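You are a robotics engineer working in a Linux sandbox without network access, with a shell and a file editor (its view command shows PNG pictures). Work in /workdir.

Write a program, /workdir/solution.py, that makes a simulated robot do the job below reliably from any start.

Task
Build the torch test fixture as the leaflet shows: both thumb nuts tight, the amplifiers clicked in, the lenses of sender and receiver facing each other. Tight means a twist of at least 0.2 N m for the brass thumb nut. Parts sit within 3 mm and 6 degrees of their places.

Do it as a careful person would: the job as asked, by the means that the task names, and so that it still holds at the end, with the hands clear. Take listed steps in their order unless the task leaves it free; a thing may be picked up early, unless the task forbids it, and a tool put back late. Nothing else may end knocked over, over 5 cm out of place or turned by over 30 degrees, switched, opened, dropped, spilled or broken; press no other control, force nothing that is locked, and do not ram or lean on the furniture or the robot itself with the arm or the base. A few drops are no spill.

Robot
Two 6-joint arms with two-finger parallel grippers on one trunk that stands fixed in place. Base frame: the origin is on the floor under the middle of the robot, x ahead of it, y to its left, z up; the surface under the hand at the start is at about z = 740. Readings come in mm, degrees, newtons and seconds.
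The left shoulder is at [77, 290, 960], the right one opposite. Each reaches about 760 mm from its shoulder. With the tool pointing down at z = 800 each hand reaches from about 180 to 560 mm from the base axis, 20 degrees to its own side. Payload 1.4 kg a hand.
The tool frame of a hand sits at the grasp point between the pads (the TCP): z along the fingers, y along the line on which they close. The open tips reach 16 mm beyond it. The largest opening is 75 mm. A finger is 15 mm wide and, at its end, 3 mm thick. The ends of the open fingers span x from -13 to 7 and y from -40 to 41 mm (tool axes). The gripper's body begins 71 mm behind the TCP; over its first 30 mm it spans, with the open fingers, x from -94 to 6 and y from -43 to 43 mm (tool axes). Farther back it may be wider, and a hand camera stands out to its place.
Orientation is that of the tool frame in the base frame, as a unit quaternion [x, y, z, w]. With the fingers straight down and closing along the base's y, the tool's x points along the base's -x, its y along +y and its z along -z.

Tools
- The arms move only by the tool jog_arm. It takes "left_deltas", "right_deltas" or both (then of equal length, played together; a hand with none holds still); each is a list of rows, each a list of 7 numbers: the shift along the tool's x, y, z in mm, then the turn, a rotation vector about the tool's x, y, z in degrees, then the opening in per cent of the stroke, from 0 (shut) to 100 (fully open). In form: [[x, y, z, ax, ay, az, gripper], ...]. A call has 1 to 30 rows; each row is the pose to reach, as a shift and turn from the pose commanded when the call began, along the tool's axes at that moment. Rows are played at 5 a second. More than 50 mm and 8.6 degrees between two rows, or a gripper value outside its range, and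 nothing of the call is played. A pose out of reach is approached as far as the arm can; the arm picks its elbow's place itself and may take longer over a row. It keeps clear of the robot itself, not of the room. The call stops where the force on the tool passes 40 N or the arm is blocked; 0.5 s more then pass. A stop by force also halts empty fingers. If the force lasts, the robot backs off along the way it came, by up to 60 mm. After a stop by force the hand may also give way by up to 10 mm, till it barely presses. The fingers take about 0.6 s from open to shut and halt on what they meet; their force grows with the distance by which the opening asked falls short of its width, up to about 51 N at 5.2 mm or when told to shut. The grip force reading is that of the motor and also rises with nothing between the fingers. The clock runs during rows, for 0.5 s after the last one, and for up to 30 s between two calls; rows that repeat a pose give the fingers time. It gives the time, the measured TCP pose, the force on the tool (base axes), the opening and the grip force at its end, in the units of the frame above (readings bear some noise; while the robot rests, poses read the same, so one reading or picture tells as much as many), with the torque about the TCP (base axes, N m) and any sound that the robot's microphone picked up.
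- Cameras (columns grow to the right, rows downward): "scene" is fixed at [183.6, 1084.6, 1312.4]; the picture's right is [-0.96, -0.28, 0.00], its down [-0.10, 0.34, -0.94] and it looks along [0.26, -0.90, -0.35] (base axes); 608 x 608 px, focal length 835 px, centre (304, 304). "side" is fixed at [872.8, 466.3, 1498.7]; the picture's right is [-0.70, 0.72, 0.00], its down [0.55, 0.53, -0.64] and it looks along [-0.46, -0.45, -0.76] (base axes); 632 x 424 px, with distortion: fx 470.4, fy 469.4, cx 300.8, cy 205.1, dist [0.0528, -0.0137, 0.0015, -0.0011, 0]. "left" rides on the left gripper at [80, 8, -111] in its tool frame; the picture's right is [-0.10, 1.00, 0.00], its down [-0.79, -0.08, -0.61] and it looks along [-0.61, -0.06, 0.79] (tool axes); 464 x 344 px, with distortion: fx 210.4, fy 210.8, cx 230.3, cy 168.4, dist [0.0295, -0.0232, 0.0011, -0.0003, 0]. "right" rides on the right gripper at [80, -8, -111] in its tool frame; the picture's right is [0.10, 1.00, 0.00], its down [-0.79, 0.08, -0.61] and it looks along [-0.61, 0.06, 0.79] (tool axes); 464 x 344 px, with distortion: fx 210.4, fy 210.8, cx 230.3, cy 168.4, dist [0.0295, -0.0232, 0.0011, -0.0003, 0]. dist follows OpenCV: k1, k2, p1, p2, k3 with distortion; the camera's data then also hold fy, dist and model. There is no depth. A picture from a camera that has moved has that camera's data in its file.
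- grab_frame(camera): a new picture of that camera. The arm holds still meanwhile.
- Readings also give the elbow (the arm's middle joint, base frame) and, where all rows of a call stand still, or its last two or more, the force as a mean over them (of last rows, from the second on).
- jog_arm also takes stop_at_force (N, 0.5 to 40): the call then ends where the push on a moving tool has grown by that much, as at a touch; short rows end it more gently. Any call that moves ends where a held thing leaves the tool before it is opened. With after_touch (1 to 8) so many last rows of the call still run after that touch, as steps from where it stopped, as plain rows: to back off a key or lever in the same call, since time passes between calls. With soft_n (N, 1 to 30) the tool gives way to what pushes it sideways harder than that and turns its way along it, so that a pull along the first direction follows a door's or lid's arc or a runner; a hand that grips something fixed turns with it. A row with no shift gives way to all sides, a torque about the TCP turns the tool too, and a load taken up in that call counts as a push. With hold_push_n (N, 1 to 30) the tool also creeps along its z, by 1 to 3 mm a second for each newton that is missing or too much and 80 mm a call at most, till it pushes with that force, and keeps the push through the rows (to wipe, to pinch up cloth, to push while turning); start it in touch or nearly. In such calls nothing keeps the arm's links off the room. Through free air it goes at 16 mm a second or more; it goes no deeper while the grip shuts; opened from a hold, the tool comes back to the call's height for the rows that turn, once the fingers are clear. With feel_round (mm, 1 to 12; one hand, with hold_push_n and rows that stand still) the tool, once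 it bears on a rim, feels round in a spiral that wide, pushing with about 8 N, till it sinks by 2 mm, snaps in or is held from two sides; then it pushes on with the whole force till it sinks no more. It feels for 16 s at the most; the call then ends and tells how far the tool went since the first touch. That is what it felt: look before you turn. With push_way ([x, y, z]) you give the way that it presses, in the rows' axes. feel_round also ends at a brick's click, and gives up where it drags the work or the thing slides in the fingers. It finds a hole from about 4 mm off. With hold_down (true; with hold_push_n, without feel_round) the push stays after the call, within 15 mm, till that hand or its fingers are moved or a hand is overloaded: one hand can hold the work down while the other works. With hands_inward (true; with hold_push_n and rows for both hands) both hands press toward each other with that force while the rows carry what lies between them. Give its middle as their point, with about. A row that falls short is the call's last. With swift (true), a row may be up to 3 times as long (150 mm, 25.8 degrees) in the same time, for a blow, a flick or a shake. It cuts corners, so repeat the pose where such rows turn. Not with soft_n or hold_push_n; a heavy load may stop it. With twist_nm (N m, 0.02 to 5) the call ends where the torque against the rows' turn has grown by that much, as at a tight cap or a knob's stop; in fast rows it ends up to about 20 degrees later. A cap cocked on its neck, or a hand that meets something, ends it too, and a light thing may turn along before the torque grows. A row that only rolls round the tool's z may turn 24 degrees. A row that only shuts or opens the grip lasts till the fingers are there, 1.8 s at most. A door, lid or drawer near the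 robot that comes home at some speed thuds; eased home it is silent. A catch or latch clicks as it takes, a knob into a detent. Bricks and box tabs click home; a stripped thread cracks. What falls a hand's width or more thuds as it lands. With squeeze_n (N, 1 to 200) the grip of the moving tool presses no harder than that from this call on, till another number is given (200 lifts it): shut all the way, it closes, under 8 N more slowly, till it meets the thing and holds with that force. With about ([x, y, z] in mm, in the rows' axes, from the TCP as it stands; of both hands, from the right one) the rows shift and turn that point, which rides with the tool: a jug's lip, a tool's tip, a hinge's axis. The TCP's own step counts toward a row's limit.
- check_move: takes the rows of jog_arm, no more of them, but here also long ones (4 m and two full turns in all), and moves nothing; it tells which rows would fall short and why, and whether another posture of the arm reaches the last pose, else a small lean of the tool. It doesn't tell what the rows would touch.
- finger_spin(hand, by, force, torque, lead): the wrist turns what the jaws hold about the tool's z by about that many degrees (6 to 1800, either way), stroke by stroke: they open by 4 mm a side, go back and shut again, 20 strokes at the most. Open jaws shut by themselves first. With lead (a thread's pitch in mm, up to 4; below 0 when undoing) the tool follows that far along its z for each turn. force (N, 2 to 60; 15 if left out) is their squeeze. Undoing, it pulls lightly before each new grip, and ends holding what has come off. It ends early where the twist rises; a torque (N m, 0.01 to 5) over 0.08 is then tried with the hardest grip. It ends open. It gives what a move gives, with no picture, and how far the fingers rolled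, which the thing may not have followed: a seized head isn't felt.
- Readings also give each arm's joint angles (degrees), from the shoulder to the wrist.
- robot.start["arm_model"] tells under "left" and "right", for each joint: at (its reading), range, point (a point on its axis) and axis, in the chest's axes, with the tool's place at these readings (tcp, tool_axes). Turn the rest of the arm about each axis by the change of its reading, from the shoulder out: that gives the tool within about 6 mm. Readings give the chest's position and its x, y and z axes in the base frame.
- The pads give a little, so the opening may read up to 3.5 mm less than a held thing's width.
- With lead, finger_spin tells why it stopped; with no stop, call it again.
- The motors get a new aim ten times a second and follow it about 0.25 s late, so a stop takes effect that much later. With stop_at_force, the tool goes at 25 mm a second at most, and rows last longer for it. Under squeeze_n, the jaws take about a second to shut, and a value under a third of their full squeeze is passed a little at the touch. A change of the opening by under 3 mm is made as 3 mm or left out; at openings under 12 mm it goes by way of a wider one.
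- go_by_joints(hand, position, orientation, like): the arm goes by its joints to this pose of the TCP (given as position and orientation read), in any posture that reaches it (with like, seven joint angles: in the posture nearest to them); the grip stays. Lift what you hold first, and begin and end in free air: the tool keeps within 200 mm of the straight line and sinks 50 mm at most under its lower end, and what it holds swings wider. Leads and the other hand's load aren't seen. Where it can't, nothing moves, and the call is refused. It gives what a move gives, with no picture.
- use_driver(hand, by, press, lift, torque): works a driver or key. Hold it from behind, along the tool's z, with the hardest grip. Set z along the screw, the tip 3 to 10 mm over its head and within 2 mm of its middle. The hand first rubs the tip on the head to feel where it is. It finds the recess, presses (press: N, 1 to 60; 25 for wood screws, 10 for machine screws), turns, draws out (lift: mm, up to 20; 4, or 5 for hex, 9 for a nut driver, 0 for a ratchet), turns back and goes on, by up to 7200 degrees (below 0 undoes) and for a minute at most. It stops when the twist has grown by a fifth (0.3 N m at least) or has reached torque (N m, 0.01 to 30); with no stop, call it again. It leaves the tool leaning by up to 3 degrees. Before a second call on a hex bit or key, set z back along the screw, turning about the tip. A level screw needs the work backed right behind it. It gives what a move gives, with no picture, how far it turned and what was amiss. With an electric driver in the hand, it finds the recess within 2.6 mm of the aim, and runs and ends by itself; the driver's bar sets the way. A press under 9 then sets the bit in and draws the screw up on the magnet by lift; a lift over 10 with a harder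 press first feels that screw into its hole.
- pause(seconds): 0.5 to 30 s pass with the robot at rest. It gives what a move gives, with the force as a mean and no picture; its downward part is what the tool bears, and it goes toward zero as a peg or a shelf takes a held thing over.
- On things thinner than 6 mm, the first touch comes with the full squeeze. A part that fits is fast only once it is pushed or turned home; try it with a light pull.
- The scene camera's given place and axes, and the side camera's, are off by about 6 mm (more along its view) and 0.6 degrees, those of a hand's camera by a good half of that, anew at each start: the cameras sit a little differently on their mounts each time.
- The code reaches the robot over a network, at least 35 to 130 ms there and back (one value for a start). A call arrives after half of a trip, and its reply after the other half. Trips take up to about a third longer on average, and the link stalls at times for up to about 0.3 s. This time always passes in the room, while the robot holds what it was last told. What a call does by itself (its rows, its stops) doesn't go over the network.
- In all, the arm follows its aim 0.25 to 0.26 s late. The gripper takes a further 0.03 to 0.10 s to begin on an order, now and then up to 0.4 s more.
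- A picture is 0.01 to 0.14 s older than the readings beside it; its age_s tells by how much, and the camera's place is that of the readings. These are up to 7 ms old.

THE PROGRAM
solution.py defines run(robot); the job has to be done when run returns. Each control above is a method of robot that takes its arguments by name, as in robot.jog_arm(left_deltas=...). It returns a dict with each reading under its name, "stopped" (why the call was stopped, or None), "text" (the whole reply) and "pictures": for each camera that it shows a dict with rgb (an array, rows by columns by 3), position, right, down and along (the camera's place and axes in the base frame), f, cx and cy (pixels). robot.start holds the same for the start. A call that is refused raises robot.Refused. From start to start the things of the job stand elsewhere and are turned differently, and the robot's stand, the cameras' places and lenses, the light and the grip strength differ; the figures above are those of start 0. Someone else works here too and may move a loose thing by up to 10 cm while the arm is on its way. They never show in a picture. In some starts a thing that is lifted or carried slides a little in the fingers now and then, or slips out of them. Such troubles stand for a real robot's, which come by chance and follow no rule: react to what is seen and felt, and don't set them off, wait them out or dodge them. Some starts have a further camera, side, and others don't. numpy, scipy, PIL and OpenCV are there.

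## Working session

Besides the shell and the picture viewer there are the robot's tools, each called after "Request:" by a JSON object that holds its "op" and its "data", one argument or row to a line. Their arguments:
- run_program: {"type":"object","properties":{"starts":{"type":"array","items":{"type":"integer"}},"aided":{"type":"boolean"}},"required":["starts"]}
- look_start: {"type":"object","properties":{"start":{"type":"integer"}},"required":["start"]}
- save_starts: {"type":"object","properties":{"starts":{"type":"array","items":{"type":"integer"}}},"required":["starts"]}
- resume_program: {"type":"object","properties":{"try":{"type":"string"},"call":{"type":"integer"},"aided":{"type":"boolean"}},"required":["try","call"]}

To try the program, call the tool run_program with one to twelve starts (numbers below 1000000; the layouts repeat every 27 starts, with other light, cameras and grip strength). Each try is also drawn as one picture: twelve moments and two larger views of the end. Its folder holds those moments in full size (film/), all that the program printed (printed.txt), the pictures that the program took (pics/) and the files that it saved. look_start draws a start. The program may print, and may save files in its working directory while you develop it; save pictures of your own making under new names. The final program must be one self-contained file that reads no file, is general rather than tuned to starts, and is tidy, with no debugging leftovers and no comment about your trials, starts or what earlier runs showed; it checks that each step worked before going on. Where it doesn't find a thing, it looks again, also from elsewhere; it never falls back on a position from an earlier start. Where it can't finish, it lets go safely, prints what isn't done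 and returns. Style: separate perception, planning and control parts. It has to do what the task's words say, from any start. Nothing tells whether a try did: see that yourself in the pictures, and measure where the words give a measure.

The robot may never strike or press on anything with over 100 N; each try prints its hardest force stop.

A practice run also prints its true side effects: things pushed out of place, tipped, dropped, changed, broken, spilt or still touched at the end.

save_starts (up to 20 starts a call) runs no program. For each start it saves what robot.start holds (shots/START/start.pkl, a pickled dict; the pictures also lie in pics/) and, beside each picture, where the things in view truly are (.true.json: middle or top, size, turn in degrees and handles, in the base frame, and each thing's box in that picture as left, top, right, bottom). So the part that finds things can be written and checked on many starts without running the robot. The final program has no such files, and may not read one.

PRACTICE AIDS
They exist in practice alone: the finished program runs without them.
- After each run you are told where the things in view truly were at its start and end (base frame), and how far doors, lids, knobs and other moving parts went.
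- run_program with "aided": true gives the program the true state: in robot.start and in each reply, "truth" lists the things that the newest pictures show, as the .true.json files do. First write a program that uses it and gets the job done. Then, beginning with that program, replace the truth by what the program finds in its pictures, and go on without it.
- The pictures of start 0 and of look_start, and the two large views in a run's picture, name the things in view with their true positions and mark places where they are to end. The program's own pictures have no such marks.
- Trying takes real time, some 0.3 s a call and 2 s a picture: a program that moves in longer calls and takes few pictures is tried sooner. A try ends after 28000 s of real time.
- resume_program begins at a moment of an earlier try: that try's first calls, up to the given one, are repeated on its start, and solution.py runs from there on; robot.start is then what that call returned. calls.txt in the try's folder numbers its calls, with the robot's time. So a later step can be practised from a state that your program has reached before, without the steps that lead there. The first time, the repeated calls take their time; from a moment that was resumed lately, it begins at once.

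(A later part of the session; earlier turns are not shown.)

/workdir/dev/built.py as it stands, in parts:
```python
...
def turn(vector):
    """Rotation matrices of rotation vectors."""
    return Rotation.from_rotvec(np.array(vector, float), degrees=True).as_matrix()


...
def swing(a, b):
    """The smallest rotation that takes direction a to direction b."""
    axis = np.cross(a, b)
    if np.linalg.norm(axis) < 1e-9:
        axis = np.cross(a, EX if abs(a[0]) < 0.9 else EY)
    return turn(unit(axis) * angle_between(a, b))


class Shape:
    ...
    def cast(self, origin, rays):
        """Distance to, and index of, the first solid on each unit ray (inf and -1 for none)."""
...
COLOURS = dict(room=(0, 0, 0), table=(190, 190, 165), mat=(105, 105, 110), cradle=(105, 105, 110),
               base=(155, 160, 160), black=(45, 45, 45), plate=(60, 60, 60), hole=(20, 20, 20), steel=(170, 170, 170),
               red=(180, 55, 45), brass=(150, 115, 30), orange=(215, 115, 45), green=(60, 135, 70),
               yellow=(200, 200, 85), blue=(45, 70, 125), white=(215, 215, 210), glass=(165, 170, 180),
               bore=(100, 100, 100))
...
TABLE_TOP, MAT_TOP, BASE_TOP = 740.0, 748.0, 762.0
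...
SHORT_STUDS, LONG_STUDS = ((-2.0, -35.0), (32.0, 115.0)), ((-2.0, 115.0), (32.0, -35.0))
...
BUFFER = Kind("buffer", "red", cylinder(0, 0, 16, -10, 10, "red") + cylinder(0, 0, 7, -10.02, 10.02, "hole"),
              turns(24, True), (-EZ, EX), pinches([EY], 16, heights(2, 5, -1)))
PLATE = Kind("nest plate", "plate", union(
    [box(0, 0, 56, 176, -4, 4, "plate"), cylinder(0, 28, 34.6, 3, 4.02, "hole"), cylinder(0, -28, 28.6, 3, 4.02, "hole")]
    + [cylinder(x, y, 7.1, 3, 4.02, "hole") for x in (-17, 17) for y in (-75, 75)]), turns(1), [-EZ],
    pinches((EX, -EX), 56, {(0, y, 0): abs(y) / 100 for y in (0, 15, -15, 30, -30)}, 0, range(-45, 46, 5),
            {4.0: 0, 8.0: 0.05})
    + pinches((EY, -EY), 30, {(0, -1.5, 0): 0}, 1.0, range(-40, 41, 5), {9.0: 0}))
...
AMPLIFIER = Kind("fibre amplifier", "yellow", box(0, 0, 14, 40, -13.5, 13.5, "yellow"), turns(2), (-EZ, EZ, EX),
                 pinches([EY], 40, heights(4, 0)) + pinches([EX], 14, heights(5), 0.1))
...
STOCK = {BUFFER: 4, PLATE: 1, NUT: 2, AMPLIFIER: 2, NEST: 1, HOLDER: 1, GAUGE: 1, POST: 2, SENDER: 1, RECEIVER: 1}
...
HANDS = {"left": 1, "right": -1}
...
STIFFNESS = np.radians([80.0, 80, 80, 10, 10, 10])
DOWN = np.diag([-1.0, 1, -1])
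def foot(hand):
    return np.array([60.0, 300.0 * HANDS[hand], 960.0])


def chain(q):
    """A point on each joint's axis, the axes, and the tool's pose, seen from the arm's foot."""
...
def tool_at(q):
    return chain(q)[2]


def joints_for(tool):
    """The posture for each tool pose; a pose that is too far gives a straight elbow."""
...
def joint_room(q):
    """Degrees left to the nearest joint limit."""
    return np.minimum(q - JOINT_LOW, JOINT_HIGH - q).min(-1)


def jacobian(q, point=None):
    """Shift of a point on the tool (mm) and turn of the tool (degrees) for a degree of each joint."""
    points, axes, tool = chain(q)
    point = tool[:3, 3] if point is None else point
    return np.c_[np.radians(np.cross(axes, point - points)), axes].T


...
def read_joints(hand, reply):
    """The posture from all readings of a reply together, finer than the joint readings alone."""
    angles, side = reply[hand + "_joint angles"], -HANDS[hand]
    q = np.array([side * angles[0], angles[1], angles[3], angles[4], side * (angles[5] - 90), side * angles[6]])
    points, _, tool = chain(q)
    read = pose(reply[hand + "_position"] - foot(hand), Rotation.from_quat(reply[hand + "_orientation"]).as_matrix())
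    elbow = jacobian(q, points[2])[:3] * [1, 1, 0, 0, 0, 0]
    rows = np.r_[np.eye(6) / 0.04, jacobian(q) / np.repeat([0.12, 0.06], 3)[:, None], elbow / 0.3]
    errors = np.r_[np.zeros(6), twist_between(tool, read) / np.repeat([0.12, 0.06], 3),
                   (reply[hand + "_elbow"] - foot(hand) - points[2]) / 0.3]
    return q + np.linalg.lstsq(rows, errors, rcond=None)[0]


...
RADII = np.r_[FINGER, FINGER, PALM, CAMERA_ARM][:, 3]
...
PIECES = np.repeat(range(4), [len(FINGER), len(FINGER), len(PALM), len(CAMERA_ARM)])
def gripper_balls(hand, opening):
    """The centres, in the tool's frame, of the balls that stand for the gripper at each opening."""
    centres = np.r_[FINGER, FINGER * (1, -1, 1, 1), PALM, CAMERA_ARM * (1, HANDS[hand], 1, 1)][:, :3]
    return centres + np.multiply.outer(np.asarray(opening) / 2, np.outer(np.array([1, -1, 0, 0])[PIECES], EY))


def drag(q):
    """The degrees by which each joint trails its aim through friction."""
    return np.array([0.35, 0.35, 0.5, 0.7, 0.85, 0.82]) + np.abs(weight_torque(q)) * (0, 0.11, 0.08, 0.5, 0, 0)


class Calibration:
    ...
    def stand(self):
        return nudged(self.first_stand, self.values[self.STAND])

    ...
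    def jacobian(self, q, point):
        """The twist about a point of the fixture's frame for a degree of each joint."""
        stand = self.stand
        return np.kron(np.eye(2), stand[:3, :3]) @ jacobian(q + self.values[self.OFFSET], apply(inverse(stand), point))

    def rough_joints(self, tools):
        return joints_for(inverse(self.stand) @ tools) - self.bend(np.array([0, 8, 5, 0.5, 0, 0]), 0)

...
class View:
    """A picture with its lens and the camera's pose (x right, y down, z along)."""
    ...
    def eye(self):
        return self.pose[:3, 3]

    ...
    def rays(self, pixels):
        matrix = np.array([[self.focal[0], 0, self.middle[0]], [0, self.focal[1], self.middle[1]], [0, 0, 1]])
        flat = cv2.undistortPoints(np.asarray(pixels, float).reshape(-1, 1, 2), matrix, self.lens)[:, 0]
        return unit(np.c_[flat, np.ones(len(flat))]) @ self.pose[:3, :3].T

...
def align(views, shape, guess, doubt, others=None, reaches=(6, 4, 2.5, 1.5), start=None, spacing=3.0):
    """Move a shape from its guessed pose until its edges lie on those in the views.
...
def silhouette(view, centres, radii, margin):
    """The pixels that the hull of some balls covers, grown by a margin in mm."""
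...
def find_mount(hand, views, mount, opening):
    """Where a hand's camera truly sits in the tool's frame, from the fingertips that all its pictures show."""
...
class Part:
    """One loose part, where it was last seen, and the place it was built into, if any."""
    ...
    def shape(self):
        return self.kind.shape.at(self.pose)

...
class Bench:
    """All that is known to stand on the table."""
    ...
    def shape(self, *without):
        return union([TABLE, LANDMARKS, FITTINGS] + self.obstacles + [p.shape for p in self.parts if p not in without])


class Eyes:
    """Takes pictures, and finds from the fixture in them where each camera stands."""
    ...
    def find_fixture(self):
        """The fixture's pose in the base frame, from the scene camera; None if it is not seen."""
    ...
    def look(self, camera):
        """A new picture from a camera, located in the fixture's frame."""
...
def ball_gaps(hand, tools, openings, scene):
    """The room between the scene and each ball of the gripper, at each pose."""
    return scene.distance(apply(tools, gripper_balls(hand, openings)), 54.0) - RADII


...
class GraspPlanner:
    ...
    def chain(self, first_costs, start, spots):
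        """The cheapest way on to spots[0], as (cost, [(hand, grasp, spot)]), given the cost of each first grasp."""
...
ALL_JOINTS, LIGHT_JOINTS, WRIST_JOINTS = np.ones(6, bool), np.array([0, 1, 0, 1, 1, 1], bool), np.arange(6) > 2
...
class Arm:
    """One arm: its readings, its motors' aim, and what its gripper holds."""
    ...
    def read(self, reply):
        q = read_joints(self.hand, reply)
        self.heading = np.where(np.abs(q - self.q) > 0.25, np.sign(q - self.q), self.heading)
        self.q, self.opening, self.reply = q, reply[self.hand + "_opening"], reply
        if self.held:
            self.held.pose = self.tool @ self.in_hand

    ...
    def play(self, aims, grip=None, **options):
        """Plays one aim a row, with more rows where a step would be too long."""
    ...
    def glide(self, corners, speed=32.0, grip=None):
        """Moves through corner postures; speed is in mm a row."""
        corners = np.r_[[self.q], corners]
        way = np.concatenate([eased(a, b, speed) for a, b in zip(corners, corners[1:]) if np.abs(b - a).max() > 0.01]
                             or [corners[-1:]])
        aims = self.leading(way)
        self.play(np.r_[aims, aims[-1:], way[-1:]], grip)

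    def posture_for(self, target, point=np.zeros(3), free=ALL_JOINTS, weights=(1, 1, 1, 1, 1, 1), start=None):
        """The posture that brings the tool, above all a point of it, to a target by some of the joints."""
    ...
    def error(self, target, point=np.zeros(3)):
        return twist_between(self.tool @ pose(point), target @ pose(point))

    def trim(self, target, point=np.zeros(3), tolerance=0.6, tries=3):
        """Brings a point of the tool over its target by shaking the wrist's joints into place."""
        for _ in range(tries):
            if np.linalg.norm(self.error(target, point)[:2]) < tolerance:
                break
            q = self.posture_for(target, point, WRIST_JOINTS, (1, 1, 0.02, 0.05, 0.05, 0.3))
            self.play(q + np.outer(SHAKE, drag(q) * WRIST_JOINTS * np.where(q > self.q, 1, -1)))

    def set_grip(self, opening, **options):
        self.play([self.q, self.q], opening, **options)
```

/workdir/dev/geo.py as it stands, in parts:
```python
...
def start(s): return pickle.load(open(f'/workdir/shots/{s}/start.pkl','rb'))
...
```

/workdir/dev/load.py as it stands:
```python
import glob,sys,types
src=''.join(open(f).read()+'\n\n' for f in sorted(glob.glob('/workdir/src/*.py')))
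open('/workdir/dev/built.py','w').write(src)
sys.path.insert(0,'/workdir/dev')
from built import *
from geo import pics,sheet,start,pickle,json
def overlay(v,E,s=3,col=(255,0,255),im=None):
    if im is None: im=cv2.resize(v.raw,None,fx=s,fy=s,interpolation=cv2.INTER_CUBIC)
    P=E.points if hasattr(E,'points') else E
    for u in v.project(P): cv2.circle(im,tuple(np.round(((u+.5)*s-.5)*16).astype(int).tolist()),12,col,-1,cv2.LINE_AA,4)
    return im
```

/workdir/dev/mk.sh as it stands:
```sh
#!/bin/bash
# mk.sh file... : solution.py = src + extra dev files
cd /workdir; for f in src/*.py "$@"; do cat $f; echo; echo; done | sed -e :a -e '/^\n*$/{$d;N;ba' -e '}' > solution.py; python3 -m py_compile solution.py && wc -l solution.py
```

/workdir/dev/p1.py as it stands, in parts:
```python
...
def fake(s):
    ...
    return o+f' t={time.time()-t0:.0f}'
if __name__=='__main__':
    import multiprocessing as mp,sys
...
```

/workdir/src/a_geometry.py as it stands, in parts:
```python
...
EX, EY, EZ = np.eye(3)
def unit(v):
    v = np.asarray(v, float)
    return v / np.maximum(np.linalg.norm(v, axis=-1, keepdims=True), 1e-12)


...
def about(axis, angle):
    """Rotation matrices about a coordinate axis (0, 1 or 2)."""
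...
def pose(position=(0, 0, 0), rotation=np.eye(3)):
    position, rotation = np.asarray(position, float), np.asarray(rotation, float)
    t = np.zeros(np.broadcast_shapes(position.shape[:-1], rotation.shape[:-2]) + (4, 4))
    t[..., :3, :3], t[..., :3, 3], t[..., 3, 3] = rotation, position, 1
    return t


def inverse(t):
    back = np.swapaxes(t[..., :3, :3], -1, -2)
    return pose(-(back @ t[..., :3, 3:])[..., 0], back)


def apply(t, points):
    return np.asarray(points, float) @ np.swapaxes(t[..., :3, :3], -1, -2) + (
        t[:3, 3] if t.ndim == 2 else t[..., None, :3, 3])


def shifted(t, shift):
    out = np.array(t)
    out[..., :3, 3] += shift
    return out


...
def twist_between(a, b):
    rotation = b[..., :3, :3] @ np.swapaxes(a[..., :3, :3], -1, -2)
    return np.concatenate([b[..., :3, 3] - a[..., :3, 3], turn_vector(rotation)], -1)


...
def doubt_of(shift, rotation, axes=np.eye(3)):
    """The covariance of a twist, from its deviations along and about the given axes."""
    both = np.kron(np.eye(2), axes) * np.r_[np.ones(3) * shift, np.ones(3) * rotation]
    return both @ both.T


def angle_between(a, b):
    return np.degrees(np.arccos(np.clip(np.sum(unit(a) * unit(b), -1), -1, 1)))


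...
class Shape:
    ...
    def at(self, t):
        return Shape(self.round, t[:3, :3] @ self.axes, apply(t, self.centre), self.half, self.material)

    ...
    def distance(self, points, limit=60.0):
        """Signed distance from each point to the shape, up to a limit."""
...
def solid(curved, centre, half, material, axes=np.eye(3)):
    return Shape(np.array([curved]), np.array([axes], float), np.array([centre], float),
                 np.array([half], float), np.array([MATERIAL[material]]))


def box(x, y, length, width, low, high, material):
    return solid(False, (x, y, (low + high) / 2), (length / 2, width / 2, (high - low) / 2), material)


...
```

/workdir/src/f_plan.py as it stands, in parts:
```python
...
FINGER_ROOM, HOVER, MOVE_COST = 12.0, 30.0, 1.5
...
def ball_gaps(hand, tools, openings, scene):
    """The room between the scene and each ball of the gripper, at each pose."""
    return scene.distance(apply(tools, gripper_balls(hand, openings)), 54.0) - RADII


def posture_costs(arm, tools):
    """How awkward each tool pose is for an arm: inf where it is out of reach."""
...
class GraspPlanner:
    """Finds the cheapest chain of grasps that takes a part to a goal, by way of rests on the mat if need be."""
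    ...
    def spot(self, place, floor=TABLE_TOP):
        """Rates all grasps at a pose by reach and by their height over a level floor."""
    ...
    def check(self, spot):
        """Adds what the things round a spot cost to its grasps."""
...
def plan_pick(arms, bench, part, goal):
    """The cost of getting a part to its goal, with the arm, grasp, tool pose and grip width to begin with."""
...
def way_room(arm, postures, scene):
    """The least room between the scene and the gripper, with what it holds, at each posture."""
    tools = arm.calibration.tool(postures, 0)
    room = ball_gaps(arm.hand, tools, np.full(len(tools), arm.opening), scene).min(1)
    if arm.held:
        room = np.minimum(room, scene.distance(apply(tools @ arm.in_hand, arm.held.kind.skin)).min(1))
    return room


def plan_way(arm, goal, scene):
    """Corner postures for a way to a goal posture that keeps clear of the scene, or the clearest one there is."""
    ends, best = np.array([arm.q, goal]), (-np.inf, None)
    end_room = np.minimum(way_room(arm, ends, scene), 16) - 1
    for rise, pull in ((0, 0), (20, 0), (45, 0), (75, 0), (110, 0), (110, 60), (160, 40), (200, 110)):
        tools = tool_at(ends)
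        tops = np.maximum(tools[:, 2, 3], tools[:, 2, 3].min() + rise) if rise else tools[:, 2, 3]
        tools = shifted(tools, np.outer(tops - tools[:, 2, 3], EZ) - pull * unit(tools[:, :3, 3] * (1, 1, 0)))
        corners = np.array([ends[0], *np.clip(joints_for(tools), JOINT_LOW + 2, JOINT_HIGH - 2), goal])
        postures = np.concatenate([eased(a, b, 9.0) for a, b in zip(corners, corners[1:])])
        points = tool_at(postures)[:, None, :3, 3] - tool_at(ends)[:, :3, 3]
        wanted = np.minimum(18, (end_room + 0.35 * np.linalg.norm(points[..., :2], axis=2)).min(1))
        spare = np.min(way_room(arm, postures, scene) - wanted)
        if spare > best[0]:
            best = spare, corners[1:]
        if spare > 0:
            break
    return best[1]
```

```bash
cd /workdir/dev; sed -i 's/+\[box(-60,s_\*385,260,170,740,785,.room.) for s_ in(1,-1)\]//' p1.py; export OMP_NUM_THREADS=1; timeout 575 python3 p1.py
```

```text
 0 560, -40  bu:20 bu:25 bu:20 bu:25 plw:30 nu:20 nu:50 am2:55 am2:55 ne:30 ho:30 ga:40 po:10 po:55 se2:60 re2:25 t=25
 1 560, -90  bu:20 bu:30 bu:25 bu:50 pl:20 nu:25 nu2:20 am2:50 am2:55 ne:25 ho:35 ga:30 [post FAIL T90 [ 123. -204.]] [post FAIL T90 [ 129. -233.]] se:15 re2:20 t=19
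 2 460, -90  bu:0 bu:10 bu:5 bu:0 pl:0 nu:65 nu2:50 am2:0 [ampl FAIL T73 [-213. -186.]] ne:0 ho:65 ga:15 po:0 po:5 se:5 re:5 t=38
 3 510, -40  bu:10 bu:15 bu:5 bu:30 pl:25 nu:10 nu:35 am:55 am2:55 ne:20 ho:20 ga:25 po:0 po:10 se:5 re:15 t=23
 4 460, 110  bu:0 bu:45 bu:45 bu2:40 pl:0 nu:0 nu:10 am2:55 am2:55 ne:0 ho:0 ga:20 po:5 po:15 se:5 re:20 t=47
 5 410,  10  bu:5 bu:0 bu:0 bu:0 pl:0 nu:20 nu2:55 am2:55 am2:50 ne:0 ho:0 ga:20 po:0 po:0 se:25 re:0 t=48
 6 410, 110  bu:0 bu:0 bu:10 [buff FAIL T90 [-217.  241.]] pl:0 nu:0 nu2:50 am2:55 am2:50 ne:0 ho:0 ga:50 po:0 po2:5 se3:0 re:5 t=66
 7 510, -90  bu:5 bu:20 bu:5 bu:45 pl:15 nu:15 nu:10 am2:55 am2:55 ne:15 ho:25 ga:25 po:0 po:10 se:0 re2:45 t=27
 8 510,  10  bu:15 bu:10 bu:5 bu:25 pl:15 nu:5 nu:20 am:55 am2:55 ne:20 ho:15 ga:65 po:5 [post FAIL T90 [130. -86.]] se2:50 re:15 t=29
 9 510,  60  bu:15 bu:5 bu:0 bu2:50 pl:5 nu:5 nu2:50 am:55 am2:55 ne:15 ho:10 ga:35 po:5 po:20 se:10 re:25 t=35
10 560, -40  bu:25 bu:25 bu:20 bu:40 pl:45 nu:20 nu:45 am2:55 am2:55 ne:30 ho:30 ga:40 po:10 po:20 se:10 re:25 t=16
11 460,  60  bu:5 bu:0 bu:0 bu:10 pl:0 nu:0 nu:10 am2:60 am2:55 ne:25 ho:0 ga:25 po:0 po:10 se:30 re2:10 t=40
12 560,  60  bu:25 bu:20 bu:10 bu:30 pl:35 nu:10 nu2:30 am2:10 am2:55 ne:25 [hold FAIL T90 [163. 180.]] ga:25 po:20 po2:30 se:20 re:30 t=30
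13 560, -40  bu:25 bu:25 bu:40 bu2:50 pl:45 nu:20 nu:25 am2:55 [ampl FAIL T98 [-216. -233.]] ne:30 ho:30 ga:40 po:10 [post FAIL T90 [  52. -328.]] se:15 re:45 t=30
14 510, 110  bu:5 bu:5 bu:0 bu:15 pl:0 nu:0 nu:5 am:55 am2:55 ne:5 ho:60 ga:20 po:15 po:60 se2:15 re:30 t=26
15 510,  10  bu:15 bu:10 bu:5 bu:25 pl:15 nu:5 nu:25 am:55 am2:55 ne:20 ho:50 ga:65 po:5 po:15 se2:45 re:15 t=28
16 560, -40  bu:20 bu:25 bu:20 bu:25 plw:30 nu:20 nu:45 am:55 am2:55 ne:30 ho:30 ga:40 po:10 po:20 se:5 re:25 t=23
17 560, -40  bu:20 bu:25 bu:20 bu2:25 plw:30 nu:20 [nut FAIL T90 [102. 172.]] am2:55 [ampl FAIL T97 [ 93. 101.]] ne:30 ho:30 ga:40 po:10 po:20 se2:60 re:65 t=23
18 560, 110  bu:20 bu:15 bu:5 bu:40 pl:25 nu:10 nu:25 am2:55 am2:55 ne:15 ho:25 ga:35 po:20 po:35 se:30 re:40 t=17
19 560, -90  bu:15 bu:30 bu:25 bu:45 pl:40 nu:25 nu:50 am:55 am2:55 ne:25 ho:35 ga:30 po:30 po2:20 se:0 re:20 t=23
20 460, 110  bu:0 bu:0 bu:5 bu:50 pl:0 nu:0 nu:60 am2:55 am2:55 ne:0 ho:0 ga:10 po:5 po:15 [send FAIL T67 [108.  36.]] re:20 t=34
21 510, 110  bu:5 bu:5 bu:0 bu:50 pl:0 nu:0 nu:15 am:60 am2:55 ne:5 ho:10 ga:10 po:10 po:25 se:55 re:40 t=22
22 460,  10  bu:10 bu2:45 [buff FAIL T90 [97. 94.]] [buff FAIL T90 [ 95. -12.]] pl:0 nu:0 nu:20 am2:50 [ampl FAIL T99 [  95. -137.]] ne:10 ho:5 ga:25 po:0 po:5 se:0 re:20 t=39
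23 560, -40  bu:20 bu:25 bu:20 bu:45 pl:45 nu:20 nu:45 am2:55 am2:55 ne:30 ho:55 ga:65 po:10 po:20 se:15 re3:25 t=18
24 410,  60  bu:0 bu:5 bu:10 bu:10 pl:0 nu:0 nu2:55 am2:60 [ampl FAIL T85 [-209. -142.]] ne:0 ho:0 ga:15 po:0 po:0 [send FAIL T67 [-225.  -78.]] re:5 t=40
25 460, -40  bu:0 bu:5 bu:5 bu2:50 pl:10 nu:5 nu:25 am2:55 am2:55 ne:5 ho:10 ga:20 po:0 po:5 se:0 re:10 t=49
26 610,  60  bu:35 bu:30 bu:20 bu:40 plw:30 nu:25 nu:40 am2:20 am2:55 ne:35 ho:40 ga:50 po:30 po:65 [send FAIL T67 [ 102. -243.]] re2:45 t=17
```

```bash
cd /workdir && cat >> src/f_plan.py <<'EOF'


def plan_view(arm, point, distance, scene, earlier=(), room=15.0):
    """The cost and posture of a clear look at a point, unlike the earlier directions of view; None if there is none."""
    bearing = point - arm.calibration.stand[:3, 3]
    yaw, tilt, stretch = np.mgrid[-105:106:15, -40:51:10, 1:1.5:0.2].reshape(3, -1)
    rotations = about(2, np.degrees(np.arctan2(bearing[1], bearing[0])) + yaw) @ about(1, -tilt) @ DOWN
    mount = arm.calibration.camera_in_tool
    sights = rotations @ mount[:3, :3] @ unit((0, -0.38, 1))
    tools = pose(point - sights * distance * stretch[:, None] - rotations @ mount[:3, 3], rotations)
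    postures, eyes = arm.calibration.rough_joints(tools), apply(tools, mount[None, :3, 3])[:, 0]
    lines = point + (eyes - point)[:, None] * np.linspace(0.25, 1, 12)[:, None]
    good = np.flatnonzero((joint_room(postures) > 6) & (scene.distance(lines).min(1) > 8))
    good = good[way_room(arm, postures[good], scene) > room] if len(good) else good
    if not len(good):
        return np.inf, None
    costs = 3 * (stretch - 1) + ((angle_between(sights, -EZ) - 35) / 35) ** 2 + np.abs(postures - arm.q).max(1) / 300
    for sight in earlier:
        costs += 1.5 * np.exp(-(angle_between(sights, sight) / 30) ** 2)
    best = good[np.argmin(costs[good])]
    return costs[best], postures[best]
EOF
python3 - <<'EOF'
s=open('src/f_plan.py').read()
s=s.replace("min(1)\n    if arm.held:","min(1)\n    if arm.held:")
s=s.replace("np.minimum(way_room(arm, ends, scene), 16) - 1","np.minimum(way_room(arm, ends, scene), 16) - 1")
open('src/f_plan.py','w').write(s)
EOF
cat > src/h_job.py <<'EOF'
# ----------------------------------------------------------------------------
# The job
# ----------------------------------------------------------------------------
SURVEY = ((-30, 50), (-150, 110), (-130, 270), (40, 250), (70, 90), (-90, 180))


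class Workplace:
    def __init__(self, robot):
        self.bench = Bench()
        self.eyes = Eyes(robot, self.bench)
        self.fixture = self.eyes.find_fixture()
        self.bench.obstacles.append(box(65, 0, 200, 880, 700, 855, "room").at(inverse(self.fixture)))
        self.arms = [Arm(robot, hand, self.fixture) for hand in HANDS]
        self.eyes.arms = {arm.hand: arm for arm in self.arms}
        for camera in set(robot.start["pictures"]) - set(HANDS):
            self.eyes.fixed[camera] = (inverse(self.fixture) @ View(robot.start["pictures"][camera]).given,
                                       doubt_of(12, 0.7))

    def other(self, arm):
        return self.arms[arm is self.arms[0]]

    def travel(self, arm, posture, scene=None):
        arm.glide(plan_way(arm, posture, self.bench.shape(arm.held) if scene is None else scene))

    def park(self, arm, scene=None):
        posture = np.array([HANDS[arm.hand] * 42, -5, 100, 78, 0, 0], float)
        if np.abs(arm.q - posture).max() > 5:
            self.travel(arm, posture, scene)

    def survey(self):
        unknown = self.bench.shape() + box(0, 0, 700, 1100, 740, 845, "room") + box(270, 0, 300, 600, 740, 1000, "room")
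        views = []
        for arm in self.arms:
            self.park(self.other(arm), unknown)
            own = []
            for x, y in SURVEY:
                point = np.array([x, y * HANDS[arm.hand], MAT_TOP + 15])
                sights = [unit(point - view.eye) for view in own]
                posture = plan_view(arm, point, 250, self.bench.shape(), sights, avoid=unknown)[1]
                if posture is not None:
                    self.travel(arm, posture, unknown)
                    own.append(self.eyes.look(arm.hand))
            mount = find_mount(arm.hand, own, arm.calibration.first_mount, arm.opening)
            if mount is not None:
                arm.calibration.camera_in_tool = mount
            views += own
        return views
EOF
python3 - <<'EOF'
s=open('src/f_plan.py').read()
s=s.replace("earlier=(), room=15.0):","earlier=(), avoid=None):").replace("good[way_room(arm, postures[good], scene) > room]","good[way_room(arm, postures[good], avoid or scene) > 15]")
open('src/f_plan.py','w').write(s)
EOF
cat > dev/h0.py <<'EOF'
import pickle,time
np.set_printoptions(precision=2,suppress=True,linewidth=200)
LOG=open('log.txt','w',buffering=1)
def log(*a): print(*a,file=LOG)
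KINDS={k.name:k for k in STOCK}
def truth_parts(W,robot):
    for t in robot.start['truth']:
        k=KINDS[t['name']]; c=np.array(t['centre'])-W.fixture[:3,3]
        R=np.eye(3) if k is PLATE else about(2,t['yaw']-90*(k is AMPLIFIER))@about(1,t['tilt'])
        p=Part(k,pose(c,R),doubt_of(2,3)); p.t=t; W.bench.parts.append(p)
def setup(robot):
    W=Workplace(robot); pl=[t for t in robot.start['truth'] if t['name']=='nest plate'][0]['centre']
    log('fixture',W.fixture[:2,3],pl); F=W.fixture; W.fixture=pose((pl[0]+150,pl[1],0)); truth_parts(W,robot); W.fixture=F
    W.bench.obstacles+=[solid(False,(140+115*.5+8,0,740+115*.87),(4,200,115),'room',about(1,30))]
    V=W.survey(); log('survey',[(v.camera[0],v.located) for v in V],'t',W.arms[1].reply['time_s'])
    for a in W.arms: log(a.hand,'mount',(a.calibration.camera_in_tool-a.calibration.first_mount)[:3,3],'kin',a.calibration.values[24:27],'off',a.calibration.values[:6])
    return W,V
def refit(W,p,views,doubt):
    f=align(views,p.kind.shape,p.pose,doubt,W.bench.shape(p)); return f
def pick(W,p,goal):
    cost,(arm,tool,width,moves)=plan_pick(W.arms,W.bench,p,goal); log('plan',p.kind.name,p.position,round(cost,2),arm.hand,len(moves),'tilt',angle_between(tool[:3,2],-EZ))
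    W.park(W.other(arm)); G=inverse(p.pose)@tool
    qf=arm.posture_for(tool,start=arm.calibration.rough_joints(tool)); arm.grip=min(width+FINGER_ROOM,75)
    W.travel(arm,arm.posture_for(shifted(tool,HOVER*EZ),free=LIGHT_JOINTS,weights=(1,1,1,.1,.1,.1),start=qf))
    v=W.eyes.look(arm.hand); f=refit(W,p,[v],doubt_of((2,2,.2),(.3,.3,3 if not p.kind.is_round else .01))); log(' hover fit',twist_between(p.pose,f.pose),round(f.share,2),v.located); p.pose=f.pose
    tool=p.pose@G; arm.glide([arm.posture_for(tool,free=LIGHT_JOINTS,weights=(1,1,1,.3,.3,.3))],8); log(' at grasp',arm.error(tool))
    if np.abs(arm.error(tool)[:3]).max()>1.5: arm.glide([arm.posture_for(tool,free=LIGHT_JOINTS,weights=(1,1,1,.3,.3,.3))],8); log(' at grasp',arm.error(tool))
    t0=arm.tool; arm.set_grip(0); log(' closed',arm.opening,width,arm.reply[arm.hand+'_finger_force'],twist_between(t0,arm.tool))
    g=inverse(arm.tool)@p.pose; c=(g@G@pose((-1,0,0)))[:3,3]; g=shifted(g,(0,-c[1],0)); arm.held,arm.in_hand=p,g
    arm.glide([arm.posture_for(shifted(arm.tool,25*EZ),free=LIGHT_JOINTS,weights=(1,1,1,.1,.1,.1))],10)
    inhand(W,arm); return arm,moves
def inhand(W,arm,cams=None,sd=1.):
    p=arm.held; V=[W.eyes.look(c) for c in cams or [arm.hand]]; own=V[0]
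    T=own.pose@inverse(arm.calibration.camera_in_tool); own.doubt=doubt_of(.02,.01)
    f=align(V,p.kind.shape,T@arm.in_hand,doubt_of((sd,.5,sd),(.7,3*sd,.7),T[:3,:3]),W.bench.shape(p)); g=inverse(T)@f.pose
    log(' in hand',twist_between(arm.in_hand,g),round(f.share,2),own.located,'sd',np.sqrt(np.diag(np.linalg.inv(f.information+np.eye(6)*.01)))[:3]); arm.in_hand=g; p.pose=arm.tool@g
    return V
def place_tool(W,arm,goal):
    k=arm.held.kind; P=GraspPlanner([arm],k,W.bench.shape(arm.held),inverse(arm.in_hand)[None],np.array([arm.opening-4]),np.zeros(1)); s=P.spot(goal); t=s.tool(0,0); P.check(s)
    return s.tool(0,0) if np.isfinite(s.costs.min()) else t
def push_aim(arm,q,force,point):
    J=arm.calibration.jacobian(q,apply(arm.calibration.tool(q,0),point)); return np.degrees(J[:3].T)@np.array(force)/1000/STIFFNESS
EOF
cat > dev/e5.py <<'EOF'
def run(robot):
    W,V=setup(robot); rng=np.random.default_rng(0)
    # touch the mat with the fingertips
    for arm in W.arms[::-1]:
        W.park(W.other(arm)); sc=W.bench.shape()
        for tilt in (0,35):
            P=[np.array([x,y*HANDS[arm.hand],748.]) for x in range(-150,0,15) for y in range(0,260,15)]
            T=[pose(p,about(1,-tilt)@DOWN) for p in P]; T=np.array([shifted(t,(0,0,748-(apply(t,gripper_balls(arm.hand,20))[:,2]-RADII).min())) for t in T])
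            c=posture_costs(arm,T)-.05*np.minimum(ball_gaps(arm.hand,T,np.full(len(T),20),sc[2:]).min(1),20); t=T[np.argmin(c)]
            arm.grip=20; W.travel(arm,arm.posture_for(shifted(t,12*EZ),start=arm.calibration.rough_joints(t))); W.eyes.look(arm.hand)
            q=arm.posture_for(shifted(t,-6*EZ),free=np.arange(6)==1,weights=(0,0,1,0,0,0)); arm.glide([q],2); z=[-arm.error(t)[2]]
            v=W.eyes.look(arm.hand); z.append(-arm.error(t)[2]); log('touch',arm.hand,tilt,z,v.located,arm.reply[arm.hand+'_contact_force'])
            arm.glide([arm.posture_for(shifted(t,20*EZ))],10)
    goal=pose((*SHORT_STUDS[0],772)); B=[p for p in W.bench.parts if p.kind is BUFFER and p.t['tilt']==0]
    p=min(B,key=lambda p:plan_pick(W.arms,W.bench,p,goal)[0]); arm,moves=pick(W,p,goal)
    tool=place_tool(W,arm,goal); top=shifted(tool,31*EZ); log('place tilt',angle_between(tool[:3,2],-EZ))
    qf=arm.posture_for(top,start=arm.calibration.rough_joints(top)); W.travel(arm,arm.posture_for(shifted(top,8*EZ),free=LIGHT_JOINTS,weights=(1,1,1,.1,.1,.1),start=qf))
    seat=tool@arm.in_hand; inhand(W,arm,[arm.hand,'scene']); J2=np.arange(6)==1
    def state():
        return (arm.tool@arm.in_hand@pose(mouth))[:3,3]-[*SHORT_STUDS[0],793]
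    mouth=(inverse(seat)@shifted(seat,-10*EZ))[:3,3]; point=apply(arm.in_hand,mouth)
    for i in range(36):
        off=np.r_[rng.normal(size=2)*.8,0]; top=shifted(seat@inverse(arm.in_hand),31*EZ+off)
        if i%6==0: inhand(W,arm,None,.2); point=apply(arm.in_hand,mouth)
        slope=arm.calibration.jacobian(arm.q,apply(arm.tool,point))[:3,1]; slope/=slope[2]
        arm.glide([arm.posture_for(shifted(top,3*slope),point,LIGHT_JOINTS,(1,1,1,.1,.1,.1))],5)
        arm.trim(shifted(top,state()[2]*slope),point,.5,2); s0=state(); pred=s0-slope*s0[2]
        q=arm.posture_for(shifted(top,-4*EZ),point,J2,(0,0,1,0,0,0)); arm.glide([q],2); s1=state(); o=f'{i} off {off[:2]} pred {pred[:2]} down {s1}'
        mode=i%3
        if s1[2]>-2:
          try:
            base=arm.q+push_aim(arm,arm.q,(0,0,-3),point)+J2*drag(arm.q)
            if mode==0:
                n=28; a=np.arange(n)*np.pi/3; r=np.linspace(1,3,n)[:,None]; arm.play(np.r_[base+r*(np.outer(np.cos(a),np.eye(6)[3])+np.outer(np.sin(a),np.eye(6)[4])),[base,base]])
            elif mode==1:
                n=28; a=np.arange(n)*np.pi/2; r=np.linspace(1.5,4.5,n)[:,None]; arm.play(np.r_[base+r*(np.outer(np.cos(a),np.eye(6)[3])+np.outer(np.sin(a),np.eye(6)[4])),[base,base]])
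            else:
                arm.play([arm.q]); way=arm.tool[:3,:3].T@-EZ; arm.play([arm.aim]*3,hold_push_n=5,feel_round=4,push_way=way.tolist()); arm.aim=None
          except Stopped as e: o+=f' STOP {e}'
          o+=f' mode {mode} -> {state()}'
          if mode==2: o+=' '+' '.join(l for l in arm.reply['text'].split('\n') if not l.startswith(('left','right','chest')))
        log(o)
        if arm.opening<10: log('lost'); break
        if state()[2]<-1: arm.glide([arm.posture_for(shifted(arm.tool,(3-state()[2])*EZ),point,LIGHT_JOINTS,(1,1,1,.1,.1,.1))],5)
        else: arm.glide([arm.posture_for(shifted(arm.tool,3*EZ),point,J2,(0,0,1,0,0,0))],5)
EOF
dev/mk.sh dev/h0.py dev/e5.py
```

```text
1355 solution.py
```

Request:
{"op": "run_program", "data": {
  "starts": [5,10],
  "aided": true
}}

```text
start 5: the program crashed; ended at 9 s after 3 calls; force stops 0; side effects: none; picture: runs/014_start5/film.png
truly, at the start (base frame, mm): buffer middle [313.0, 143.0, 758.0], turned -109.0 degrees; buffer middle [214.0, 239.0, 758.0], turned -99.0 degrees; buffer middle [348.0, 222.0, 758.0], turned -124.0 degrees; buffer middle [310.0, 183.0, 758.0], turned -102.0 degrees; nest plate middle [260.0, 10.0, 764.0], turned -90.0 degrees; barrel holder middle [412.0, 246.0, 784.0], turned -69.0 degrees; head nest middle [224.0, 155.0, 762.0], turned 146.0 degrees; setting gauge middle [227.0, -240.0, 794.0], turned -35.0 degrees; acrylic post middle [485.0, -185.0, 781.0], turned 57.0 degrees; beam sender middle [219.0, -119.0, 761.0], turned 110.0 degrees; acrylic post middle [374.0, -189.0, 781.0], turned 66.0 degrees; beam receiver middle [395.0, -274.0, 761.0], turned -10.0 degrees; brass thumb nut middle [499.0, -18.0, 750.0], turned -7.0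 degrees; brass thumb nut middle [532.0, 288.0, 749.0], turned -134.0 degrees; fibre amplifier middle [319.0, -115.0, 755.0], turned 124.0 degrees; fibre amplifier middle [322.0, 41.0, 755.0], turned -88.0 degrees
truly, at the end (base frame, mm): buffer middle [313.0, 143.0, 758.0], turned -109.0 degrees; buffer middle [214.0, 239.0, 758.0], turned -99.0 degrees; buffer middle [348.0, 222.0, 758.0], turned -124.0 degrees; buffer middle [310.0, 183.0, 758.0], turned -102.0 degrees; nest plate middle [260.0, 10.0, 764.0], turned -90.0 degrees; barrel holder middle [412.0, 246.0, 784.0], turned -69.0 degrees; head nest middle [224.0, 155.0, 762.0], turned 146.0 degrees; setting gauge middle [227.0, -240.0, 794.0], turned -35.0 degrees; acrylic post middle [485.0, -185.0, 781.0], turned 57.0 degrees; beam sender middle [219.0, -119.0, 761.0], turned 110.0 degrees; acrylic post middle [374.0, -189.0, 781.0], turned 66.0 degrees; beam receiver middle [395.0, -274.0, 761.0], turned -10.0 degrees; brass thumb nut middle [499.0, -18.0, 750.0], turned -7.0 degrees; brass thumb nut middle [532.0, 288.0, 749.0], turned -134.0 degrees; fibre amplifier middle [319.0, -115.0, 755.0], turned 124.0 degrees; fibre amplifier middle [322.0, 41.0, 755.0], turned -88.0 degrees
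Traceback (most recent call last):
  File "solution.py", line 1312, in run
    W,V=setup(robot); rng=np.random.default_rng(0)
        ~~~~~^^^^^^^
  File "solution.py", line 1281, in setup
    V=W.survey(); log('survey',[(v.camera[0],v.located) for v in V],'t',W.arms[1].reply['time_s'])
  File "solution.py", line 1260, in survey
    mount = find_mount(arm.hand, own, arm.calibration.first_mount, arm.opening)
  File "solution.py", line 821, in find_mount
    view = copy.copy(views[0])
                     ~~~~~^^^
IndexError: list index out of range

start 10: the program crashed; ended at 8 s after 3 calls; force stops 0; side effects: none; picture: runs/014_start10/film.png
truly, at the start (base frame, mm): buffer middle [499.0, 245.0, 758.0], turned -125.0 degrees; buffer middle [342.0, 80.0, 747.0], turned -99.0 degrees; buffer middle [610.0, 128.0, 758.0], turned 11.0 degrees; buffer middle [390.0, 176.0, 758.0], turned 57.0 degrees; nest plate middle [410.0, -40.0, 764.0], turned -90.0 degrees; barrel holder middle [443.0, 234.0, 784.0], turned -115.0 degrees; head nest middle [431.0, 111.0, 762.0], turned 154.0 degrees; setting gauge middle [547.0, -325.0, 794.0], turned -10.0 degrees; acrylic post middle [428.0, -317.0, 781.0], turned 81.0 degrees; beam sender middle [568.0, -217.0, 761.0], turned 17.0 degrees; acrylic post middle [365.0, -283.0, 781.0], turned 117.0 degrees; beam receiver middle [384.0, -234.0, 761.0], turned -167.0 degrees; brass thumb nut middle [653.0, 246.0, 749.0], turned 111.0 degrees; brass thumb nut middle [552.0, 130.0, 757.0], turned 53.0 degrees; fibre amplifier middle [375.0, -343.0, 752.0], turned -144.0 degrees; fibre amplifier middle [464.0, -222.0, 755.0], turned 65.0 degrees
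truly, at the end (base frame, mm): buffer middle [499.0, 245.0, 758.0], turned -125.0 degrees; buffer middle [342.0, 80.0, 747.0], turned -99.0 degrees; buffer middle [610.0, 128.0, 758.0], turned 11.0 degrees; buffer middle [390.0, 176.0, 758.0], turned 57.0 degrees; nest plate middle [410.0, -40.0, 764.0], turned -90.0 degrees; barrel holder middle [443.0, 234.0, 784.0], turned -115.0 degrees; head nest middle [431.0, 111.0, 762.0], turned 154.0 degrees; setting gauge middle [547.0, -325.0, 794.0], turned -10.0 degrees; acrylic post middle [428.0, -317.0, 781.0], turned 81.0 degrees; beam sender middle [568.0, -217.0, 761.0], turned 17.0 degrees; acrylic post middle [365.0, -283.0, 781.0], turned 117.0 degrees; beam receiver middle [384.0, -234.0, 761.0], turned -167.0 degrees; brass thumb nut middle [653.0, 246.0, 749.0], turned 111.0 degrees; brass thumb nut middle [552.0, 130.0, 757.0], turned 53.0 degrees; fibre amplifier middle [375.0, -343.0, 752.0], turned -144.0 degrees; fibre amplifier middle [464.0, -222.0, 755.0], turned 65.0 degrees
Traceback (most recent call last):
  File "solution.py", line 1312, in run
    W,V=setup(robot); rng=np.random.default_rng(0)
        ~~~~~^^^^^^^
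  File "solution.py", line 1281, in setup
    V=W.survey(); log('survey',[(v.camera[0],v.located) for v in V],'t',W.arms[1].reply['time_s'])
  File "solution.py", line 1260, in survey
    mount = find_mount(arm.hand, own, arm.calibration.first_mount, arm.opening)
  File "solution.py", line 821, in find_mount
    view = copy.copy(views[0])
                     ~~~~~^^^
IndexError: list index out of range
```

```bash
cd /workdir && sed -i 's/gripper_balls(hand, openings)), 54.0)/gripper_balls(hand, openings)), 64.0)/' src/f_plan.py && cat > dev/mock.py <<'EOF'
"""Kinematic stand-in for the robot: runs solution.py in /tmp/mock to catch crashes. usage: mock.py start"""
import sys,os,runpy,time,traceback
sys.path.insert(0,'/workdir/dev')
from p1 import *
import built
class Refused(Exception): pass
class Mock:
    Refused=Refused
    def __init__(m,s):
        m.st=start(s); _,m.B,m.F=fake(s); m.B.obstacles=m.B.obstacles[:1]; m.t=0; m.calls=0; m.rng=np.random.default_rng(0)
        m.q={h:read_joints(h,m.st) for h in HANDS}; m.aim={h:m.q[h].copy() for h in HANDS}; m.op={h:75. for h in HANDS}; m.held={h:None for h in HANDS}
        m.mount={h:inverse(shifted(tool_at(m.q[h]),foot(h)))@View(m.st['pictures'][h]).given for h in HANDS}
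        m.start=dict(m.st,truth=[p.t for p in m.B.parts])
    def tool(m,h): return inverse(m.F)@shifted(tool_at(m.q[h]+[.5,-.7,.6,1,-1,.5]),foot(h))
    def reply(m):
        r=dict(time_s=m.t,stopped=None,text='',pictures={}); m.calls+=1
        for h in HANDS:
            q=m.q[h]; P,_,T=chain(q); s=-HANDS[h]
            r.update({h+'_position':(T[:3,3]+foot(h)).tolist(),h+'_orientation':Rotation.from_matrix(T[:3,:3]).as_quat().tolist(),h+'_elbow':(P[2]+foot(h)).tolist(),h+'_opening':m.op[h],h+'_finger_force':50.*bool(m.held[h]),h+'_contact_force':[0,0,0],h+'_moment':[0,0,0],h+'_joint angles':[s*q[0],q[1],0,q[2],q[3],90+s*q[4],s*q[5]]})
        return r
    def step(m,h,aim,grip):
        d=drag(m.q[h]); m.aim[h]=aim; e=aim-m.q[h]; m.q[h]=m.q[h]+np.sign(e)*np.maximum(np.abs(e)-d,0)*[1,1,1,.45,.45,.45]; T=m.tool(h)
        if m.held[h] and grip>m.op[h]+1:
            p=m.held[h][0]; m.held[h]=None; R=p.pose[:3,:3]; k=np.argmax(np.abs(R[2])); p.pose=pose(p.position,swing(R[:,k]*np.sign(R[2,k]),EZ)@R)
        if not m.held[h]:
            if grip<m.op[h]-3:
                for p in m.B.parts:
                    y=np.linspace(-m.op[h]/2,m.op[h]/2,151); inside=np.any([p.shape.distance(apply(T,np.c_[0*y+x,y,0*y+z]))<0 for x in (-4,2) for z in (4,13)],0)
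                    if inside.any():
                        w=np.ptp(y[inside]) if inside.mean()<.98 else 30
                        if grip<w: m.held[h]=(p,shifted(inverse(T)@p.pose,(0,-(y[inside].max()+y[inside].min())/2,0))); grip=w
                        break
            m.op[h]=grip
        if m.held[h]: m.held[h][0].pose=T@m.held[h][1]
    def jog_arm(m,**k):
        for h in HANDS:
            if h+'_deltas' in k:
                R=np.array(k[h+'_deltas']); T0=tool_at(m.aim[h]); D=pose(R[:,:3],turn(R[:,3:6])); P=np.r_[[pose()],D]; S=twist_between(P[:-1],P[1:]); f=3 if k.get('swift') else 1
                if len(R)>30 or np.linalg.norm(S[:,:3],axis=1).max()>50*f or np.linalg.norm(S[:,3:],axis=1).max()>8.6*f: raise Refused('row')
                for d,g in list(zip(D,R[:,6]))+[(D[-1],R[-1,6])]*2: m.step(h,joints_for(T0@d),g*.75)
        m.t+=len(R)*.2+.6; return m.reply()
    def pause(m,seconds): m.t+=seconds; return m.reply()
    def go_by_joints(m,hand,position,orientation,like=None):
        m.step(hand,joints_for(pose(position-foot(hand),Rotation.from_quat(orientation).as_matrix())),m.op[hand]); m.t+=3; return m.reply()
    def grab_frame(m,camera):
        p=dict(m.st['pictures'][camera]); v=View(p)
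        if camera in HANDS:
            G=shifted(tool_at(m.q[camera]),foot(camera))@m.mount[camera]; p.update(position=G[:3,3],right=G[:3,0],down=G[:3,1],along=G[:3,2]); v.pose=m.tool(camera)@m.mount[camera]
        else: v.pose=inverse(m.F)@v.given
        S=m.B.shape(); px=np.mgrid[:v.height,:v.width][::-1].reshape(2,-1).T.astype(float); rays=v.rays(px)
        i=np.concatenate([S.cast(v.eye,r)[1] for r in np.array_split(rays,8)]); C=np.array(list(COLOURS.values()),float); C[0]=90
        im=np.where(i[:,None]>=0,C[S.material[i]],150).reshape(v.height,v.width,3)
        for h in HANDS:
            c=apply(m.tool(h),gripper_balls(h,m.op[h]))
            for k in range(3):
                for sel in ((PIECES==k)&(gripper_balls(h,0)[:,2]>-25),(PIECES==k)&(gripper_balls(h,0)[:,2]<-15)):
                    if sel.any(): a=silhouette(v,c[sel],RADII[sel],0)[...,None]/255; im=im*(1-a)+30*a
        p['rgb']=np.clip(cv2.GaussianBlur(im,(0,0),.7)+m.rng.normal(size=im.shape)*2,0,255).astype(np.uint8); m.calls+=1
        return dict(pictures={camera:p})
if __name__=='__main__':
    os.makedirs('/tmp/mock',exist_ok=True); os.chdir('/tmp/mock'); m=Mock(int(sys.argv[1])); t=time.time()
    try: runpy.run_path('/workdir/solution.py')['run'](m)
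    except Exception: print(traceback.format_exc()[-900:])
    print('mock time',round(m.t),'calls',m.calls,'wall',round(time.time()-t))
EOF
export OMP_NUM_THREADS=1; dev/mk.sh dev/h0.py dev/e5.py; python3 dev/mock.py 5; head -30 /tmp/mock/log.txt
```

```text
1355 solution.py
mock time 370 calls 198 wall 37
fixture [410.56  12.21] [260.0, 10.0, 764.0]
survey [('l', np.True_), ('l', np.True_), ('l', np.True_), ('l', np.True_), ('l', np.True_), ('l', np.True_), ('r', np.True_), ('r', np.True_), ('r', np.True_), ('r', np.True_), ('r', np.True_), ('r', np.True_)] t 63.399999999999984
left mount [-0.01  0.    1.  ] kin [-0.21  0.07  0.64] off [ 0.42 -0.67  0.55  1.01 -0.99  0.49]
right mount [-0.05  0.    0.98] kin [-0.28  0.06  0.11] off [ 0.38 -0.7   0.57  1.02 -1.01  0.47]
touch right 0 [np.float64(-6.047565840944685), np.float64(-6.010085789865343)] True [0, 0, 0]
touch right 35 [np.float64(-6.0611805221752775), np.float64(-6.138368311032423)] True [0, 0, 0]
touch left 0 [np.float64(-6.045164958664714), np.float64(-6.075439074881274)] True [0, 0, 0]
touch left 35 [np.float64(-6.0622884838796836), np.float64(-6.053313807048767)] True [0, 0, 0]
plan buffer [-97. 133. 758.] 1.78 left 1 tilt 0.0
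 hover fit [-0.    0.05 -0.   -0.01  0.    0.  ] 0.84 True
 at grasp [-0.26  0.16  0.39 -0.03  0.27  0.06]
 closed 14.933333333333334 16 50.0 [0. 0. 0. 0. 0. 0.]
 in hand [-0.15  0.06  0.08 -0.02 -0.37 -0.  ] 0.78 True sd [1.5  2.07 3.7 ]
place tilt 0.30516784390087515
 in hand [ 0.11  0.01 -0.12 -0.02  0.73  0.  ] 0.8 True sd [0.47 0.21 0.66]
 in hand [ 0.    0.01 -0.   -0.01  0.04  0.  ] 0.8 True sd [2.42 0.33 3.63]
0 off [ 0.1  -0.11] pred [ 0.24 -0.07] down [-0.95  0.92 -4.08]
1 off [0.51 0.08] pred [0.32 0.13] down [-0.85  1.1  -4.08]
2 off [-0.43  0.29] pred [-0.12 -0.07] down [-1.29  0.91 -4.08]
3 off [1.04 0.76] pred [0.84 0.76] down [-0.33  1.74 -4.08]
4 off [-0.56 -1.01] pred [-0.59 -0.83] down [-1.76  0.14 -4.08]
5 off [-0.5   0.03] pred [-0.69  0.08] down [-1.86  1.06 -4.08]
 in hand [ 0.01 -0.01  0.   -0.03  0.03  0.  ] 0.8 True sd [2.36 0.3  3.66]
6 off [-1.86 -0.18] pred [-1.66 -0.62] down [-2.83  0.35 -4.08]
7 off [-1.   -0.59] pred [-1.19 -0.54] down [-2.36  0.44 -4.08]
8 off [-0.44 -0.25] pred [-0.63 -0.2 ] down [-1.8   0.77 -4.08]
9 off [0.33 0.83] pred [0.13 0.84] down [-1.04  1.82 -4.08]
10 off [-0.1   1.09] pred [-0.14  1.24] down [-1.32  2.22 -4.08]
11 off [-0.53  0.28] pred [-0.57  0.47] down [-1.74  1.45 -4.08]
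 in hand [ 0.    0.   -0.   -0.01  0.03  0.  ] 0.8 True sd [2.37 0.3  3.66]
```

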